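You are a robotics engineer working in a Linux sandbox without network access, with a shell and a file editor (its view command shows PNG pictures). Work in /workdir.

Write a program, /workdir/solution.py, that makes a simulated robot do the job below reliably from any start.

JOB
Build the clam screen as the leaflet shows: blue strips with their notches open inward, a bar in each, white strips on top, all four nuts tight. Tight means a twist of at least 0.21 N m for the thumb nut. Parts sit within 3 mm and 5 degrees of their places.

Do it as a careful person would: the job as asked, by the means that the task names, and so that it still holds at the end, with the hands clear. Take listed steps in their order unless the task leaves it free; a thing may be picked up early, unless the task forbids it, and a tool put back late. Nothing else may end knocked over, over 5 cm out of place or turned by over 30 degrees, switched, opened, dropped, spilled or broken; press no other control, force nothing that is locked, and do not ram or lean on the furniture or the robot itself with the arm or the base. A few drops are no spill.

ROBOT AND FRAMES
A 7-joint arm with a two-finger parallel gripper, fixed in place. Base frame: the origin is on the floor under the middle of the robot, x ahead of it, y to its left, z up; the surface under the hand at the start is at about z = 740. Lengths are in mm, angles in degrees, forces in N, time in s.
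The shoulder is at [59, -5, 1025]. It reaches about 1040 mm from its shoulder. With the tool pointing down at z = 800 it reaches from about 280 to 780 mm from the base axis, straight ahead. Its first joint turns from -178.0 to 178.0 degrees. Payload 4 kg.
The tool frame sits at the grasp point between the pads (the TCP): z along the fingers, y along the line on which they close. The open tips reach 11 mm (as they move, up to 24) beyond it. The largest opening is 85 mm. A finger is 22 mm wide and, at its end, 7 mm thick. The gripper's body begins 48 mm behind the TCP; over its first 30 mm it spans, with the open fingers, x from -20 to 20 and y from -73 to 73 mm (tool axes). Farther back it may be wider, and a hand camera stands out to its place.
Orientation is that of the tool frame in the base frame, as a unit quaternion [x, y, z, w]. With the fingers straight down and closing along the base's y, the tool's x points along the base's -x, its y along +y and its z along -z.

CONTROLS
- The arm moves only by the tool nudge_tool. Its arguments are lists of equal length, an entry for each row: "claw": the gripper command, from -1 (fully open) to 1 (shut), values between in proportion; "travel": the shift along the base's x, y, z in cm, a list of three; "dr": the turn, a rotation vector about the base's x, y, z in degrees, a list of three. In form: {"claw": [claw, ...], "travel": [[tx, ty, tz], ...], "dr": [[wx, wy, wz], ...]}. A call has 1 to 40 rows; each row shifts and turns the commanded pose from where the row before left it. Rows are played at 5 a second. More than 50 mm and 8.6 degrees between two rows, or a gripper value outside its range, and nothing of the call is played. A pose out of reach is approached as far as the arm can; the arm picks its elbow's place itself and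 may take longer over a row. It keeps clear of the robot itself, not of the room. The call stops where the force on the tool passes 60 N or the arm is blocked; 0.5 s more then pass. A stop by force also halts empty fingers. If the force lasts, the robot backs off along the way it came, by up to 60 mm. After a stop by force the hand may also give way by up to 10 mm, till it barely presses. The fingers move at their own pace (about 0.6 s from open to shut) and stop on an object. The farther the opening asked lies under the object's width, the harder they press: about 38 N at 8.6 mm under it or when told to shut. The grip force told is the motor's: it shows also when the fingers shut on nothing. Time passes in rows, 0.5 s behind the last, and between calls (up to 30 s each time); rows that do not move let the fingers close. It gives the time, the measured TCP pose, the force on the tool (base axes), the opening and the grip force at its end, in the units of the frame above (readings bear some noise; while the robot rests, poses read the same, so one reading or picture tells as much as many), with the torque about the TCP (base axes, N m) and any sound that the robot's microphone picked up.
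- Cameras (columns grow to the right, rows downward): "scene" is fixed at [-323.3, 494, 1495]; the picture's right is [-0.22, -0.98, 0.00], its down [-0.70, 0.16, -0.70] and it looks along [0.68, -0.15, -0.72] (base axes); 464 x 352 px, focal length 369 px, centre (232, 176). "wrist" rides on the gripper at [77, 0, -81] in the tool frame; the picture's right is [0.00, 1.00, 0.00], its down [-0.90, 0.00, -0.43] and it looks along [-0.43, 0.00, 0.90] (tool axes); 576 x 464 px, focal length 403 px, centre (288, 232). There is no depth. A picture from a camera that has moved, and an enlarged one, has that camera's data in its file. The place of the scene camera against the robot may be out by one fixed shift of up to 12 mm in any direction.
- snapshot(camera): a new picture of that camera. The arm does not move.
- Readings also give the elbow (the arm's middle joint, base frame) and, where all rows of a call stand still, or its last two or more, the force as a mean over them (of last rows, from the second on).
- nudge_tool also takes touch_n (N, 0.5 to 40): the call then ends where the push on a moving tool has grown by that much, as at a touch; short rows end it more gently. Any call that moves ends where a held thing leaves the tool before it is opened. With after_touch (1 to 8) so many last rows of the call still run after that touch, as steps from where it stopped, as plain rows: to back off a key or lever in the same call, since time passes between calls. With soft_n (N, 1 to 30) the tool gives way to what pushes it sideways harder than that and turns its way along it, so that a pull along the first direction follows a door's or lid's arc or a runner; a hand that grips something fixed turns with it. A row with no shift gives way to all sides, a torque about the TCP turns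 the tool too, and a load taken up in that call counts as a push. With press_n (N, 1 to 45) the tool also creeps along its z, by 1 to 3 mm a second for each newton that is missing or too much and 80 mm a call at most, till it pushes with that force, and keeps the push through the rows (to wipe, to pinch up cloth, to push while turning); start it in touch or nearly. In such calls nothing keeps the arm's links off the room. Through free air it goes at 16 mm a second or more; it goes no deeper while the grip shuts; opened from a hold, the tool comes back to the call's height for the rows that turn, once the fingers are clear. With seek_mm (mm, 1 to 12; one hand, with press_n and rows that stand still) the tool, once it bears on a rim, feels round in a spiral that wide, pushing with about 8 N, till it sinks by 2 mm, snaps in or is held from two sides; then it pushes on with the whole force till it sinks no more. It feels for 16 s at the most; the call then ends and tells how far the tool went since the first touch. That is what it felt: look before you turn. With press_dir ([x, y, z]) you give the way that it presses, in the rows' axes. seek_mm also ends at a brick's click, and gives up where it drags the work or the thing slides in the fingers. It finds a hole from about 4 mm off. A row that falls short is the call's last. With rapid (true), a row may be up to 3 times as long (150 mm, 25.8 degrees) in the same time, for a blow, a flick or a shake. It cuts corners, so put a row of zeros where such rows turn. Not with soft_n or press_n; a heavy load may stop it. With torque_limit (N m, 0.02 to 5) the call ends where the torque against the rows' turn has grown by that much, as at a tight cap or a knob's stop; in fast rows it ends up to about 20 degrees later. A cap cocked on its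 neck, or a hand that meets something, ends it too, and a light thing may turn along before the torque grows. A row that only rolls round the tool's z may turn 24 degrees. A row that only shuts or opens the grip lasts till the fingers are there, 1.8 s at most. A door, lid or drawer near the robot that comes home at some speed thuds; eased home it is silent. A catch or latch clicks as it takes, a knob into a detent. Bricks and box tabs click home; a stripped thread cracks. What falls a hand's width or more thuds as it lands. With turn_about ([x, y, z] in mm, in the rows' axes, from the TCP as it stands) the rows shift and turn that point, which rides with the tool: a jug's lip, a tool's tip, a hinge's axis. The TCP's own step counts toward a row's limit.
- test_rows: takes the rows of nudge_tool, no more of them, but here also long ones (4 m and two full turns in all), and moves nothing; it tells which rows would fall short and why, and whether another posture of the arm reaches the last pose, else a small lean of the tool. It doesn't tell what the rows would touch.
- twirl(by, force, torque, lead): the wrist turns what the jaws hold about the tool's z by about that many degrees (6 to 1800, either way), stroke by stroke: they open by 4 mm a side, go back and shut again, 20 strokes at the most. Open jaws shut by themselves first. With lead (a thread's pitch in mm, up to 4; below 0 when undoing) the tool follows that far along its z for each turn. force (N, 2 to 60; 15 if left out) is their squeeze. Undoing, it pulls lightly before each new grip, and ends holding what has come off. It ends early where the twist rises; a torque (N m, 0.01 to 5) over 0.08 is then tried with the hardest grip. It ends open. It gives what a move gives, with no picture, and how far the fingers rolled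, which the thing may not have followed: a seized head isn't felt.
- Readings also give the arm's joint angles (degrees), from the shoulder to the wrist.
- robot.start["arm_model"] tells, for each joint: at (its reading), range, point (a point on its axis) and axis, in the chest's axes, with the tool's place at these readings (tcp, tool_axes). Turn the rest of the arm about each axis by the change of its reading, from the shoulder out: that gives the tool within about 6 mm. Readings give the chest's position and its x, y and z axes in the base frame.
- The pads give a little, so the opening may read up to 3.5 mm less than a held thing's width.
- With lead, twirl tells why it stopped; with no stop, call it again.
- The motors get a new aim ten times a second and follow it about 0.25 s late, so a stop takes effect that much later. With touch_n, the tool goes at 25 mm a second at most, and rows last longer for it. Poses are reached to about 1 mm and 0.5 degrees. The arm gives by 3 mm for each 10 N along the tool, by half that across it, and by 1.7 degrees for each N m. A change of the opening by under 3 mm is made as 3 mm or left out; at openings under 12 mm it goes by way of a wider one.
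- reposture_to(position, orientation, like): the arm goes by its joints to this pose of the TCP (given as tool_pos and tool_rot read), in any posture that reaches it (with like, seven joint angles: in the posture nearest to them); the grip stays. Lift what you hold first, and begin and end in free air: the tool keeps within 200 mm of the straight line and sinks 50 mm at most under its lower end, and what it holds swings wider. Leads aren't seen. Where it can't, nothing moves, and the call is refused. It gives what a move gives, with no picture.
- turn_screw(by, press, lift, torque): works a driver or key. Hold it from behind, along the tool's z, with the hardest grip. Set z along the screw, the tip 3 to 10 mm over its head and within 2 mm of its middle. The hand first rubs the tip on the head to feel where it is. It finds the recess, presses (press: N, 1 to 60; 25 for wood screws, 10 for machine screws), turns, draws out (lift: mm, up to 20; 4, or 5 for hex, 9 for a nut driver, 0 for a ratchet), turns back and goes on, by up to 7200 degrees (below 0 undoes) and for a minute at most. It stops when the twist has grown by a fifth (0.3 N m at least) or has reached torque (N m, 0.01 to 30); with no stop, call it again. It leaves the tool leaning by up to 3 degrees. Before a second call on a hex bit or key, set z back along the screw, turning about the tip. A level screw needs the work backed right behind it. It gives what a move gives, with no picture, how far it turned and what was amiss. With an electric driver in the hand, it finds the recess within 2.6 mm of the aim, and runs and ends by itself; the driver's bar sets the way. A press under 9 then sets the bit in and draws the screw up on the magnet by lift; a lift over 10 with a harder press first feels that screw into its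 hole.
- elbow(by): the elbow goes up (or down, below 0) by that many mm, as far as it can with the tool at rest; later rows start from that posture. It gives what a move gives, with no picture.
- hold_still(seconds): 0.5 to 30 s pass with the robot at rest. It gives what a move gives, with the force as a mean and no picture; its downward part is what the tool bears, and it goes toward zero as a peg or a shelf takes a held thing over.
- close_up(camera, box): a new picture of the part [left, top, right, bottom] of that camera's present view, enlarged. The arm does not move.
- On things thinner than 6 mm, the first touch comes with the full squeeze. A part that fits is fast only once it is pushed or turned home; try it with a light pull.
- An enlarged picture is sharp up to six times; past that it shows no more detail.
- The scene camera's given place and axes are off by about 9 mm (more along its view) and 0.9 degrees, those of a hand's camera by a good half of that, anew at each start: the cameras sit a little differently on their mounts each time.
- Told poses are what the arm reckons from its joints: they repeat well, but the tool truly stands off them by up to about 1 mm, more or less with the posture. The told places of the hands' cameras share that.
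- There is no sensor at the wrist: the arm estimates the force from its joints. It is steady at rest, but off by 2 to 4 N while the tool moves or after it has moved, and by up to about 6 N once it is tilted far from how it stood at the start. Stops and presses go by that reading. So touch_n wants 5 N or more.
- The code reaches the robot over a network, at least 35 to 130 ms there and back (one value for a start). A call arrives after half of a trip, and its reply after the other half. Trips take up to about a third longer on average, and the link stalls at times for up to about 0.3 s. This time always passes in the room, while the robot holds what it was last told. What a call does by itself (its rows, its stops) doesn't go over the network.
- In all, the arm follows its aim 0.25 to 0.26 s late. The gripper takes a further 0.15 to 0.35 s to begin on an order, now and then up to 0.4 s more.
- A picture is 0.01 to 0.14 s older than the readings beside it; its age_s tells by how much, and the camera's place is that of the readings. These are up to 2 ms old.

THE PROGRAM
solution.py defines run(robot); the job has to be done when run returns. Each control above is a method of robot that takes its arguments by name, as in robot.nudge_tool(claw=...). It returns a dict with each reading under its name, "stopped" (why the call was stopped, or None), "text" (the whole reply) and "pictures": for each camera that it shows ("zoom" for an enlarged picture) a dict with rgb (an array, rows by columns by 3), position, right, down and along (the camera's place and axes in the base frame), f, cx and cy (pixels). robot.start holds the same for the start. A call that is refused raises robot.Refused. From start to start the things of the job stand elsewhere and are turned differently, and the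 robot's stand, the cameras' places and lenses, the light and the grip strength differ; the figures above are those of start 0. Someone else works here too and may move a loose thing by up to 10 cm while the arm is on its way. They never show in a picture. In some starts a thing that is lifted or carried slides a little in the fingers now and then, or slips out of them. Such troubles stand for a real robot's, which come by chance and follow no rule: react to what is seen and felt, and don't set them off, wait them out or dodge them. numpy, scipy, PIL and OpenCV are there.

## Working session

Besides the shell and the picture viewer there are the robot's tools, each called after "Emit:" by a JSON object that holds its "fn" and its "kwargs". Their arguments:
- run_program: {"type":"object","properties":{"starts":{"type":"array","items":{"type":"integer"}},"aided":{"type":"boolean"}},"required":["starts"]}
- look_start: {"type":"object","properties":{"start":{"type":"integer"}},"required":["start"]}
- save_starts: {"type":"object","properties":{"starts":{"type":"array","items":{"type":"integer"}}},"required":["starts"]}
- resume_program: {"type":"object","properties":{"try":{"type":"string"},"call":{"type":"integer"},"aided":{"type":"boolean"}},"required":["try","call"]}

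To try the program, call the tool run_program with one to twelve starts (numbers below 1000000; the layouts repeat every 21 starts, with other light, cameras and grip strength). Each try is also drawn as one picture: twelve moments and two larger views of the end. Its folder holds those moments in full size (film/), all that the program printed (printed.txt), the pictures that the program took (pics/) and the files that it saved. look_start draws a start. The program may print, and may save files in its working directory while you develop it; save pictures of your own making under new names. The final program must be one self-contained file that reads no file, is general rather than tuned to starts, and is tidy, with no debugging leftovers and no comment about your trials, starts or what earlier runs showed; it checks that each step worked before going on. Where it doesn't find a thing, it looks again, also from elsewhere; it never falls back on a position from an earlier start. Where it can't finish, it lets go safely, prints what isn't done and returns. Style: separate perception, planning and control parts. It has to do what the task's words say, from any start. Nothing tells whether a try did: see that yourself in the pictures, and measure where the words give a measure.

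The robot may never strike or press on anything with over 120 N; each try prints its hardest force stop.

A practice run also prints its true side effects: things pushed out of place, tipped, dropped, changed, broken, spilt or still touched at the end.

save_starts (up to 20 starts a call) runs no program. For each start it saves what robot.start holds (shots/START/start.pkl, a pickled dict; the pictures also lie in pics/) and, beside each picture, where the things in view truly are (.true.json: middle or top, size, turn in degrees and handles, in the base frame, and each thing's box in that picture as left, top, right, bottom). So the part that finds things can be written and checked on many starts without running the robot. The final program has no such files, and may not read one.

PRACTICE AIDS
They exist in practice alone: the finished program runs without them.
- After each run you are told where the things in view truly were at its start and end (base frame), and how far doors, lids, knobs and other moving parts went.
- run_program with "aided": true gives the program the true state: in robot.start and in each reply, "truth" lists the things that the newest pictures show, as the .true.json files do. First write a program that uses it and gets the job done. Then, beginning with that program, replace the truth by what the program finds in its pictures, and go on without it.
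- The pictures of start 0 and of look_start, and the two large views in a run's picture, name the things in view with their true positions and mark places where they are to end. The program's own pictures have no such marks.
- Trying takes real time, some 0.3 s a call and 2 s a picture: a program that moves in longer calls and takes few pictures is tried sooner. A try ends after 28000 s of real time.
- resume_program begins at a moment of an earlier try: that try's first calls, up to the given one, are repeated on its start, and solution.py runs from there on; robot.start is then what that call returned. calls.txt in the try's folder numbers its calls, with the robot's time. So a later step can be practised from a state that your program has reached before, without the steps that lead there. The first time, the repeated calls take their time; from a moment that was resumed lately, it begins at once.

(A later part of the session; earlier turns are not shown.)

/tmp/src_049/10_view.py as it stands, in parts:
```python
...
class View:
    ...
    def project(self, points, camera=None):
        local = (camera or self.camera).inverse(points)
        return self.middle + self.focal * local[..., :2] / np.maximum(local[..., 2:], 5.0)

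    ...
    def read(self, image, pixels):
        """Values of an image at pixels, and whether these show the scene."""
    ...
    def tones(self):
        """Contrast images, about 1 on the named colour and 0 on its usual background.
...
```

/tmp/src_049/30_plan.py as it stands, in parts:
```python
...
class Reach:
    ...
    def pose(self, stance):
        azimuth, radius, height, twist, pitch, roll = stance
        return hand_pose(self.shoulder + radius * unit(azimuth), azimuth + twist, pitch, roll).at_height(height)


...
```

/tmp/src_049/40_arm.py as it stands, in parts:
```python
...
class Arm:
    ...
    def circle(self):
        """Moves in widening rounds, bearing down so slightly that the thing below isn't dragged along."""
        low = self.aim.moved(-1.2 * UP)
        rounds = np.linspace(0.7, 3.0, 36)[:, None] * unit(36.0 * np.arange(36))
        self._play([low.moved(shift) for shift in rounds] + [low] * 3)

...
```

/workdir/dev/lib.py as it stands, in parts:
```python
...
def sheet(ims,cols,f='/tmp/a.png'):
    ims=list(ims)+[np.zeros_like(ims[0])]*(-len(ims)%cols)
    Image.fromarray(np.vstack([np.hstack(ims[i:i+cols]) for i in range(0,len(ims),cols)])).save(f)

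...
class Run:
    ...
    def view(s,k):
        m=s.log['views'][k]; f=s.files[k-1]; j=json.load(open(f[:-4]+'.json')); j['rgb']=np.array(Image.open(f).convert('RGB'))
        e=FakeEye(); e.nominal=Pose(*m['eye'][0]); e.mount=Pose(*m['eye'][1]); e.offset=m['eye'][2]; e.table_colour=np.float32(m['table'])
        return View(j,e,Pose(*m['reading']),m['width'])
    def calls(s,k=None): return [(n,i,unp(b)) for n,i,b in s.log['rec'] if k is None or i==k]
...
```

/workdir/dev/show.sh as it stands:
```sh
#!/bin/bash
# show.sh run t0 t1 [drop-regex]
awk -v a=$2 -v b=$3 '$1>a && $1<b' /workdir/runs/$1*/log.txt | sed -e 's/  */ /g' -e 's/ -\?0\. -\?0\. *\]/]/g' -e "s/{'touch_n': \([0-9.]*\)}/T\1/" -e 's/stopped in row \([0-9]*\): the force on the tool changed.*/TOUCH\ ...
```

Emit:
{"fn": "run_program", "kwargs": {"starts": [136,137,125,138], "aided": true}}

```text
start 136: the program ran to its end; ended at 3155 s after 2082 calls; force stops 0; side effects: none; picture: runs/049_start136/film.png
truly, at the start (base frame, mm): screen frame middle [389.0, 370.0, 769.0], turned -47.0 degrees; steel bar middle [83.0, 682.0, 750.0], turned -23.0 degrees; steel bar middle [109.0, 668.0, 750.0], turned -23.0 degrees; steel bar middle [137.0, 657.0, 750.0], turned -23.0 degrees; steel bar middle [166.0, 648.0, 750.0], turned -23.0 degrees; steel bar middle [194.0, 637.0, 750.0], turned -23.0 degrees; steel bar middle [220.0, 622.0, 750.0], turned -23.0 degrees; steel bar middle [247.0, 608.0, 750.0], turned -23.0 degrees; steel bar middle [275.0, 597.0, 750.0], turned -23.0 degrees; notched strip middle [499.0, 195.0, 748.0], turned 47.0 degrees; clamp strip middle [572.0, 97.0, 745.0], turned 38.0 degrees; notched strip middle [509.0, 133.0, 748.0], turned 47.0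 degrees; clamp strip middle [725.0, 31.0, 745.0], turned 57.0 degrees; thumb nut middle [212.0, 329.0, 748.0], turned -146.0 degrees; thumb nut middle [151.0, 440.0, 748.0], turned 177.0 degrees; thumb nut middle [349.0, 206.0, 748.0], turned 77.0 degrees
truly, at the end (base frame, mm): screen frame middle [388.0, 372.0, 769.0], turned -46.0 degrees; steel bar middle [313.0, 450.0, 770.0], turned -46.0 degrees; steel bar middle [335.0, 427.0, 770.0], turned -46.0 degrees; steel bar middle [463.0, 293.0, 770.0], turned 134.0 degrees; steel bar middle [399.0, 361.0, 770.0], turned -46.0 degrees; steel bar middle [442.0, 316.0, 770.0], turned 134.0 degrees; steel bar middle [378.0, 384.0, 770.0], turned 134.0 degrees; steel bar middle [356.0, 405.0, 770.0], turned -46.0 degrees; steel bar middle [421.0, 339.0, 770.0], turned -46.0 degrees; notched strip middle [327.0, 312.0, 768.0], turned 134.0 degrees; clamp strip middle [327.0, 314.0, 780.0], turned 134.0 degrees; notched strip middle [450.0, 431.0, 768.0], turned -46.0 degrees; clamp strip middle [450.0, 431.0, 780.0], turned -46.0 degrees; thumb nut middle [426.0, 210.0, 800.0], turned -131.0 degrees; thumb nut middle [211.0, 386.0, 748.0], turned 160.0 degrees; thumb nut middle [228.0, 416.0, 800.0], turned 122.0 degrees
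Not finished: a nut part lies askew. Still to fit: nut.
troubles: 46

start 137: the program ran to its end; ended at 1567 s after 974 calls; force stops 0; side effects: none; picture: runs/049_start137/film.png
truly, at the start (base frame, mm): screen frame middle [412.0, 419.0, 769.0], turned -41.0 degrees; steel bar middle [124.0, 764.0, 750.0], turned -42.0 degrees; steel bar middle [144.0, 742.0, 750.0], turned -42.0 degrees; steel bar middle [167.0, 722.0, 750.0], turned -42.0 degrees; steel bar middle [192.0, 705.0, 750.0], turned -42.0 degrees; steel bar middle [214.0, 685.0, 750.0], turned -42.0 degrees; steel bar middle [234.0, 663.0, 750.0], turned -42.0 degrees; steel bar middle [255.0, 641.0, 750.0], turned -42.0 degrees; steel bar middle [278.0, 622.0, 750.0], turned -42.0 degrees; notched strip middle [574.0, 271.0, 748.0], turned 45.0 degrees; clamp strip middle [662.0, 152.0, 745.0], turned 46.0 degrees; notched strip middle [572.0, 183.0, 748.0], turned 50.0 degrees; clamp strip middle [733.0, 85.0, 745.0], turned 45.0 degrees; thumb nut middle [117.0, 564.0, 748.0], turned 89.0 degrees; thumb nut middle [234.0, 378.0, 748.0], turned 150.0 degrees; thumb nut middle [366.0, 227.0, 748.0], turned -167.0 degrees
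truly, at the end (base frame, mm): screen frame middle [410.0, 421.0, 769.0], turned -41.0 degrees; steel bar middle [329.0, 494.0, 770.0], turned -42.0 degrees; steel bar middle [352.0, 474.0, 770.0], turned -42.0 degrees; steel bar middle [375.0, 452.0, 770.0], turned -42.0 degrees; steel bar middle [398.0, 431.0, 770.0], turned -42.0 degrees; steel bar middle [422.0, 411.0, 770.0], turned 138.0 degrees; steel bar middle [444.0, 390.0, 770.0], turned -42.0 degrees; steel bar middle [467.0, 369.0, 770.0], turned -42.0 degrees; steel bar middle [491.0, 349.0, 770.0], turned -42.0 degrees; notched strip middle [353.0, 357.0, 768.0], turned 139.0 degrees; clamp strip middle [353.0, 358.0, 780.0], turned 138.0 degrees; notched strip middle [467.0, 485.0, 768.0], turned -41.0 degrees; clamp strip middle [466.0, 485.0, 780.0], turned -41.0 degrees; thumb nut middle [247.0, 452.0, 800.0], turned 101.0 degrees; thumb nut middle [573.0, 390.0, 800.0], turned -92.0 degrees; thumb nut middle [461.0, 263.0, 800.0], turned 179.0 degrees
troubles: 17

start 125: the program ran to its end; ended at 1465 s after 912 calls; force stops 0; side effects: none; picture: runs/049_start125/film.png
truly, at the start (base frame, mm): screen frame middle [455.0, 373.0, 769.0], turned 149.0 degrees; steel bar middle [41.0, 615.0, 750.0], turned -55.0 degrees; steel bar middle [56.0, 589.0, 750.0], turned -55.0 degrees; steel bar middle [74.0, 565.0, 750.0], turned -55.0 degrees; steel bar middle [95.0, 542.0, 750.0], turned -55.0 degrees; steel bar middle [113.0, 518.0, 750.0], turned -55.0 degrees; steel bar middle [127.0, 492.0, 750.0], turned -55.0 degrees; steel bar middle [143.0, 466.0, 750.0], turned -55.0 degrees; steel bar middle [161.0, 443.0, 750.0], turned -55.0 degrees; notched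 strip middle [571.0, 183.0, 748.0], turned 44.0 degrees; clamp strip middle [620.0, 39.0, 745.0], turned 49.0 degrees; notched strip middle [567.0, 91.0, 748.0], turned 48.0 degrees; clamp strip middle [771.0, 55.0, 745.0], turned 34.0 degrees; thumb nut middle [294.0, 213.0, 748.0], turned -139.0 degrees; thumb nut middle [313.0, 272.0, 748.0], turned -41.0 degrees; thumb nut middle [404.0, 147.0, 748.0], turned 62.0 degrees
truly, at the end (base frame, mm): screen frame middle [454.0, 375.0, 769.0], turned 150.0 degrees; steel bar middle [468.0, 367.0, 770.0], turned -30.0 degrees; steel bar middle [361.0, 430.0, 770.0], turned -30.0 degrees; steel bar middle [414.0, 398.0, 770.0], turned -30.0 degrees; steel bar middle [440.0, 382.0, 770.0], turned -30.0 degrees; steel bar middle [388.0, 414.0, 770.0], turned 150.0 degrees; steel bar middle [494.0, 351.0, 770.0], turned -30.0 degrees; steel bar middle [521.0, 335.0, 770.0], turned -30.0 degrees; steel bar middle [548.0, 320.0, 770.0], turned 150.0 degrees; notched strip middle [412.0, 300.0, 768.0], turned 150.0 degrees; clamp strip middle [411.0, 302.0, 780.0], turned -30.0 degrees; notched strip middle [497.0, 449.0, 768.0], turned -30.0 degrees; clamp strip middle [496.0, 448.0, 780.0], turned 150.0 degrees; thumb nut middle [373.0, 520.0, 800.0], turned -108.0 degrees; thumb nut middle [535.0, 229.0, 800.0], turned -71.0 degrees; thumb nut middle [620.0, 376.0, 800.0], turned -143.0 degrees
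troubles: 12

start 138: the program ran to its end; ended at 3243 s after 2065 calls; force stops 0; side effects: screen nut2 on the floor; picture: runs/049_start138/film.png
truly, at the start (base frame, mm): screen frame middle [426.0, 282.0, 769.0], turned -40.0 degrees; steel bar middle [147.0, 625.0, 750.0], turned -77.0 degrees; steel bar middle [151.0, 595.0, 750.0], turned -77.0 degrees; steel bar middle [159.0, 566.0, 750.0], turned -77.0 degrees; steel bar middle [169.0, 538.0, 750.0], turned -77.0 degrees; steel bar middle [177.0, 509.0, 750.0], turned -77.0 degrees; steel bar middle [181.0, 479.0, 750.0], turned -77.0 degrees; steel bar middle [186.0, 449.0, 750.0], turned -77.0 degrees; steel bar middle [194.0, 421.0, 750.0], turned -77.0 degrees; notched strip middle [657.0, 171.0, 748.0], turned 46.0 degrees; clamp strip middle [684.0, 73.0, 745.0], turned -126.0 degrees; notched strip middle [778.0, -79.0, 748.0], turned 51.0 degrees; clamp strip middle [713.0, 9.0, 745.0], turned 46.0 degrees; thumb nut middle [183.0, 274.0, 748.0], turned 11.0 degrees; thumb nut middle [515.0, 39.0, 748.0], turned 166.0 degrees; thumb nut middle [263.0, 202.0, 748.0], turned 149.0 degrees
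truly, at the end (base frame, mm): screen frame middle [300.0, 386.0, 769.0], turned -119.0 degrees; steel bar middle [292.0, 373.0, 770.0], turned 61.0 degrees; steel bar middle [336.0, 455.0, 770.0], turned -119.0 degrees; steel bar middle [351.0, 482.0, 770.0], turned -119.0 degrees; steel bar middle [322.0, 428.0, 770.0], turned -119.0 degrees; steel bar middle [277.0, 346.0, 770.0], turned -119.0 degrees; steel bar middle [307.0, 400.0, 770.0], turned -119.0 degrees; steel bar middle [263.0, 319.0, 770.0], turned -119.0 degrees; steel bar middle [248.0, 291.0, 770.0], turned -119.0 degrees; notched strip middle [225.0, 427.0, 768.0], turned 61.0 degrees; clamp strip middle [226.0, 427.0, 780.0], turned 61.0 degrees; notched strip middle [375.0, 345.0, 768.0], turned -119.0 degrees; clamp strip middle [374.0, 345.0, 780.0], turned 61.0 degrees; thumb nut middle [157.0, 301.0, 800.0], turned 174.0 degrees; thumb nut middle [294.0, 552.0, 800.0], turned 174.0 degrees; thumb nut middle [306.0, 220.0, 800.0], turned -34.0 degrees
Not finished: a nut part lies askew. Still to fit: nut.
troubles: 28
```

```bash
cd /workdir; F() { sed -e 's/  */ /g' -e 's/ -\?0\. -\?0\. *\]/]/g' runs/049_start$1/log.txt | awk '/EXP drop nut/{n++} n>=1' | grep "EXP\|nut_lie\|> grab\|TROUBLE\|= locate.*None\|free_spot\|frame_move\|> seat_nut" | grep -v "test drop" | sed -e 's/ c[0-9]* / /' -e 's/> grab nut[^w]*w0/> grab/' | cut -c1-140 ; }; echo 136; F 136 | head -44; echo 138; F 138 | head -40
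```

```text
136
 1074.6 EXP drop nut 5
 1091.4 = nut_lie [160, 161, 162, 163] [210.67 385.96 755.47] [210.86 386.53 746.62] tilt 0 0
 1116.1 > seat_nut 
 1138.3 EXP drop nut 3
 1153.6 = nut_lie [171, 172, 173, 174] [158.32 398.69 747.04] [158.29 398.58 748.74] tilt 180 0
 1153.6 > grab [ 155. 404.28 766.18 120. 30. -180. ] 44 
 1168.8 = free_spot pic174 [620. 210. 740. 105.]
 1198.7 = nut_lie [175, 176, 177, 178] [624.59 215.32 754.87] [624.76 214.08 751.86] tilt 90 105
 1198.7 > grab [622.48 222.6 766.18 105. 30. 180. ] 44 
 1212.9 = free_spot pic178 [620. 210. 740. 105.]
 1241.1 = nut_lie [179, 180, 181, 182] [620.24 212.28 752. ] [620. 211.9 746.71] tilt 0 0
 1266.7 > seat_nut 
 1291.5 > seat_nut 
 1297.9 EXP phantom [179.64 640.65 740. ]
 1309.6 = locate pic193 None
 1317.6 = locate pic196 None
 1324.5 = locate pic199 None
 1335.7 = locate pic202 None
 1346.6 = locate pic205 None
 1387.8 !! TROUBLE grasp pic220 found no way to take the nut
 1454.3 !! TROUBLE grasp pic237 found no way to take the nut
 1521.5 !! TROUBLE grasp pic254 found no way to take the nut
 1552.7 !! TROUBLE find pic260 a nut part lies askew
 1610.6 !! TROUBLE grasp pic278 found no way to take the nut
 1708.0 !! TROUBLE find pic296 a nut part lies askew
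 1728.2 = locate pic301 None
 1759.1 !! TROUBLE grasp pic313 found no way to take the nut
 1881.9 !! TROUBLE grasp pic337 found no way to take the nut
 1905.9 !! TROUBLE find pic339 a nut part lies askew
 1950.5 !! TROUBLE grasp pic353 found no way to take the nut
 2018.9 !! TROUBLE grasp pic367 found no way to take the nut
 2040.7 !! TROUBLE find pic368 a nut part lies askew
 2084.8 !! TROUBLE grasp pic382 found no way to take the nut
 2181.5 !! TROUBLE find pic400 a nut part lies askew
 2224.8 !! TROUBLE grasp pic414 found no way to take the nut
 2296.1 !! TROUBLE grasp pic427 found no way to take the nut
 2317.5 !! TROUBLE find pic428 a nut part lies askew
 2361.2 !! TROUBLE grasp pic442 found no way to take the nut
 2447.3 !! TROUBLE find pic455 a nut part lies askew
 2490.3 !! TROUBLE grasp pic469 found no way to take the nut
 2547.8 !! TROUBLE grasp pic481 found no way to take the nut
 2569.2 !! TROUBLE find pic482 a nut part lies askew
 2611.0 !! TROUBLE grasp pic496 found no way to take the nut
 2668.0 !! TROUBLE grasp pic508 found no way to take the nut
138
 1184.0 EXP drop nut 5
 1198.3 = nut_lie [169, 170, 171, 172] [445.44 153.97 795.87] [445.87 154.26 792.35] tilt 0 0
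 1198.3 > grab [445.87 154.26 807.74 -15. 0. 180. ] 44 
 1211.5 = free_spot pic172 [500. 440. 740. 45.]
 1229.6 = nut_lie [173, 174, 175, 176] [500.49 440.68 753.35] [500.28 440.76 747.65] tilt 0 0
 1249.4 > seat_nut 
 1273.4 EXP drop nut 3
 1292.7 = locate pic187 None
 1303.3 = locate pic190 None
 1314.3 = locate pic193 None
 1325.8 = locate pic196 None
 1333.9 = nut_lie [184, 197, 198, 199] [267.58 438.72 779.51] [279.58 426.72 759.51] tilt 90 180
 1333.9 > grab [272.84 426.72 771.87 180. 20. 180. ] 44 
 1347.4 !! TROUBLE grab pic199 missed the fallen nut part
 1369.9 = nut_lie [201, 202, 203, 204] [258.27 455.91 792.29] [269.81 467.91 772.29] tilt 48 -60
 1369.9 > grab [ 272.35 463.51 786.49 120. -15. -180. ] 44 
 1380.7 !! TROUBLE grab pic204 missed the fallen nut part
 1398.6 = nut_lie [206, 207, 209] [312.44 425.06 746.03] [310.73 425.88 748.38] tilt 180 0
 1398.6 > grab [313.91 429.05 766.07 45. 20. 180. ] 44 
 1416.1 = free_spot pic209 [430. 500. 740. -30.]
 1427.1 !! TROUBLE set_down pic209 the part slipped out of the fingers
 1435.6 !! TROUBLE spot_frame pic212 can't find the frame
 1457.1 = nut_lie [214, 215, 216, 217] [390.86 598.66 745.86] [390.73 598.72 749. ] tilt 180 0
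 1457.1 > grab [ 384.38 600.42 766.18 165. 30. -180. ] 33 
 1472.1 = free_spot pic217 [550. 340. 740. 120.]
 1505.9 = nut_lie [218, 219, 220, 221] [551.11 344.94 757.02] [551.32 343.87 753.21] tilt 90 120
 1505.9 > grab [ 546.91 351.51 766.18 120. 30. -180. ] 44 
 1520.3 = free_spot pic221 [550. 340. 740. 120.]
 1552.2 = nut_lie [222, 223, 224, 225] [548.8 339.74 752.69] [548.53 339.66 746.92] tilt 0 0
 1586.3 > seat_nut 
 1607.5 > seat_nut 
 1612.7 EXP phantom [171.17 522.59 740. ]
 1626.1 = locate pic236 None
 1637.8 = locate pic239 None
 1648.5 = locate pic242 None
 1660.9 = locate pic245 None
 1673.3 = locate pic248 None
 1685.7 = locate pic251 None
 1698.2 = locate pic254 None
 1708.0 = locate pic257 None
```

```bash
cd /workdir && cat > /tmp/v.py <<'E'
exec(open('/workdir/dev/lib.py').read())
r=Run('049_start138'); ims=[]
for k,p in ((184,(279,426,760)),(197,(279,426,760)),(199,(279,426,760)),(201,(270,467,770)),(206,(311,425,748)),(207,(311,425,748)),(208,(311,425,748)),(209,(311,425,748))):
    v=r.view(k); im=v.rgb.astype(np.uint8).copy(); x,y=v.project(np.array(p,float)).astype(int)
    cv2.circle(im,(int(x),int(y)),2,(255,0,0),-1)
    ims.append(np.pad(im,((200,200),(200,200),(0,0)))[y+60:y+340,x+60:x+340])
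sheet(ims,4)
for n,i,(a,kw) in r.calls():
    if n=='lie2' and i in (184,201,206): print(i,[(k,round(p.score,2),p.pose.p.round()) for k,p in a[0]])
E
python3 /tmp/v.py; W=150 dev/show.sh 049_start138 1262 1276 | head; W=150 dev/show.sh 049_start138 1399 1436 | head -14
```

```text
184 [(184, 0.6, array([248., 438., 740.])), (197, 0.95, array([280., 429., 758.])), (198, 0.61, array([251., 452., 740.])), (199, 0.94, array([286., 433., 758.]))]
201 [(201, 0.66, array([247., 438., 740.])), (202, 0.88, array([282., 449., 776.])), (203, 0.61, array([255., 473., 758.])), (204, 0.7, array([247., 439., 740.]))]
206 [(206, 0.78, array([310., 429., 758.])), (207, 0.93, array([311., 426., 740.])), (209, 0.83, array([310., 444., 776.]))]
 1262.6 . nudge 7 [186.6, 287.2, 955.6] F [0.2, -1.2, 0.6] w 85.1 
 1262.6 > close_on pick[ 1.98 0. 26.35][-0. -7. 0.] o44 
 1265.7 . nudge 7 [183.1, 276.4, 792.4] F [0.8, -0.5, 0.9] w 43.5 
 1265.7 = part pic182 [181.99 274.83 740. 60.]
 1267.5 . nudge 5 T8.0 [182.7, 276.9, 766.4] F [0.8, -1.2, 1.0] w 43.5 
 1269.1 . nudge 1 [182.7, 276.9, 766.6] F [0.5, -1.2, 1.3] w 28.0 
 1270.7 . nudge 5 [182.5, 276.6, 790.7] F [1.0, 0.1, 1.0] w 28.0 
 1272.0 . nudge 4 [212.9, 342.7, 844.7] F [-0.1, -0.7, 1.3] w 41.6 
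 1273.4 . nudge 1 [213.2, 343.1, 845.1] F [1.4, -1.2, 0.8] w 0.0 
 1273.4 EXP drop nut 3
 1404.2 . nudge 9 [314.0, 429.5, 844.6] F [-0.1, -0.6, 0.3] w 44.5 
 1408.8 . nudge 20 T8.0 [313.7, 428.8, 764.5] F [1.0, -0.8, 1.3] w 44.5 
 1414.3 . nudge 1 [314.4, 428.6, 766.0] F [1.1, -2.8, 5.0] w 31.2 
 1416.1 . nudge 6 [314.6, 427.5, 789.6] F [3.6, -2.3, -12.3] w 31.7 
 1416.1 > set_down [425.24 283.67 740. 140.41] 
 1416.1 = free_spot pic209 [430. 500. 740. -30.]
 1427.1 . nudge 21 [416.9, 508.7, 796.4] F [0.7, 0.8, 2.2] w 0.0 {'heard': 'thud'} 
 1427.1 !! TROUBLE set_down pic209 the part slipped out of the fingers
 1428.2 . nudge 1 [416.4, 507.5, 793.7] F [-0.9, -0.4, 0.4] w 12.0 {'heard': 'thud'} 
 1432.3 . nudge 17 [419.5, 287.5, 1082.3] F [-0.4, -0.5, 0.0] w 85.1 
 1433.7 . nudge 3 [423.3, 290.2, 1102.9] F [0.4, -0.9, 1.0] w 84.8 
 1435.6 . nudge 4 [430.2, 298.1, 1165.9] F [-0.2, -1.1, 1.0] w 84.8 
```

View /tmp/a.png

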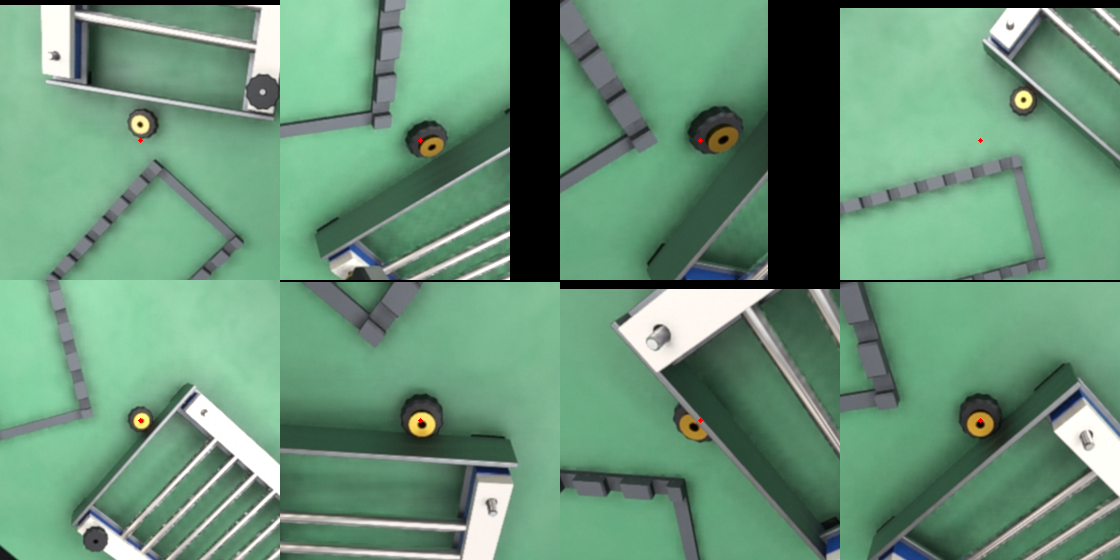

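```bash
cd /workdir && sed -e 's/  */ /g' -e 's/ -\?0\. -\?0\. *\]/]/g' runs/049_start136/log.txt | awk '$1>1346 && $1<1575' | grep -v "\. nudge\|stranger_in pic[0-9]* None\|test" | sed -e 's/ c[0-9]* / /' | cut -c1-110 | head -40; cat > /tmp/v.py <<'E'
exec(open('/workdir/dev/lib.py').read())
r=Run('049_start138')
for k,p in ((184,(283,418,757)),(201,(311,425,757)),(206,(311,425,757)),(207,(311,425,757))):
    v=r.view(k); x,y=v.project(np.array(p,float)).astype(int); w=v.rgb[y-25:y+25,x-25:x+25].reshape(-1,3)
    m=w[:,0]-w[:,2]>40; print(k,m.sum(),np.percentile(w[m],(25,50,75),axis=0).round().tolist(), v.tones['brass'][y-25:y+25,x-25:x+25].ravel()[m].mean().round(2))
r=Run('049_start136'); ims=[]
for k in (221,238,261,262):
    v=r.view(k); im=v.rgb.astype(np.uint8).copy(); x,y=v.project(np.array((211,386,750.))).astype(int)
    ims.append(np.pad(im,((200,200),(200,200),(0,0)))[y+100:y+300,x+100:x+300])
sheet(ims,4)
E
python3 /tmp/v.py
```

```text
 1346.6 = stranger_in pic205 nut[188.14 578.65 740. 0.]w0
 1346.6 = locate pic205 None
 1346.6 > find_frame 
 1346.6 > spot_frame 
 1350.4 = frame pic206 [388.61 372.8 740. 134.13]
 1350.4 > fetch nut[143. -85. 51.5 0.]w0 
 1350.4 > find nut[143. -85. 51.5 0.]w0 
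 1350.4 = grasp pic206 [nut[208.77 385.91 740. 0.]w0,pick[ 0. 0. 27.57][-0.] o38]
 1350.4 > look_for nut[208.77 385.91 740. 0.]w0 
 1353.5 = grasp pic207 [nut[209.51 386.06 740. 0.]w0,pick[ 0. 0. 27.57][-0.] o38]
 1353.5 > look_for nut[209.51 386.06 740. 0.]w0 
 1355.6 = grasp pic208 [nut[209.66 385.81 740. 0.]w0,pick[ 0. 0. 27.57][-0.] o38]
 1355.6 > look_for nut[209.66 385.81 740. 0.]w0 
 1357.7 > survey 5 
 1363.6 REFUSED reposture_to it found no way there; nothing moved
 1387.8 REFUSED reposture_to it found no way there; nothing moved
 1387.8 !! TROUBLE grasp pic220 found no way to take the nut
 1387.8 > look_for nut[211.07 387.38 740. 0.]w0 
 1408.7 = grasp pic221 [nut[209.84 385.24 740. 0.]w0,pick[ 0. 0. 27.57][-0.] o38]
 1408.7 > look_for nut[209.84 385.24 740. 0.]w0 
 1411.0 = grasp pic222 [nut[209.76 385.35 740. 0.]w0,pick[ 0. 0. 27.57][-0.] o38]
 1411.0 > look_for nut[209.76 385.35 740. 0.]w0 
 1413.1 = grasp pic223 [nut[209.84 384.77 740. 0.]w0,pick[ 0. 0. 27.57][-0.] o38]
 1413.1 > look_for nut[209.84 384.77 740. 0.]w0 
 1415.4 = grasp pic224 [nut[209.89 384.91 740. 0.]w0,pick[ 0. 0. 27.57][-0.] o38]
 1415.4 > look_for nut[209.89 384.91 740. 0.]w0 
 1417.7 = grasp pic225 [nut[209.88 384.88 740. 0.]w0,pick[ 0. 0. 27.57][-0.] o38]
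 1417.7 > look_for nut[209.88 384.88 740. 0.]w0 
 1419.9 = stranger_in pic226 nut[335.45 534.36 758. 0.]w0
 1419.9 > survey 14 
 1454.3 !! TROUBLE grasp pic237 found no way to take the nut
 1454.3 > look_for nut[210.29 386.96 740. 0.]w0 
 1475.6 = grasp pic238 [nut[209.56 385.31 740. 0.]w0,pick[ 0. 0. 27.57][-0.] o38]
 1475.6 > look_for nut[209.56 385.31 740. 0.]w0 
 1477.9 = grasp pic239 [nut[209.92 385.14 740. 0.]w0,pick[ 0. 0. 27.57][-0.] o38]
 1477.9 > look_for nut[209.92 385.14 740. 0.]w0 
 1480.2 = grasp pic240 [nut[210.12 384.98 740. 0.]w0,pick[ 0. 0. 27.57][-0.] o38]
 1480.2 > look_for nut[210.12 384.98 740. 0.]w0 
 1482.4 = grasp pic241 [nut[209.7 384.74 740. 0.]w0,pick[ 0. 0. 27.57][-0.] o38]
 1482.4 > look_for nut[209.7 384.74 740. 0.]w0 
184 301 [[193.0, 178.0, 129.0], [246.0, 233.0, 167.0], [255.0, 249.0, 174.0]] 0.07
201 300 [[174.0, 160.0, 105.0], [246.0, 237.0, 152.0], [255.0, 255.0, 159.0]] 0.15
206 250 [[165.0, 152.0, 79.0], [246.0, 230.0, 111.0], [255.0, 248.0, 122.0]] 0.63
207 580 [[163.0, 142.0, 63.0], [229.0, 198.0, 87.0], [252.0, 222.0, 105.0]] 0.92
```

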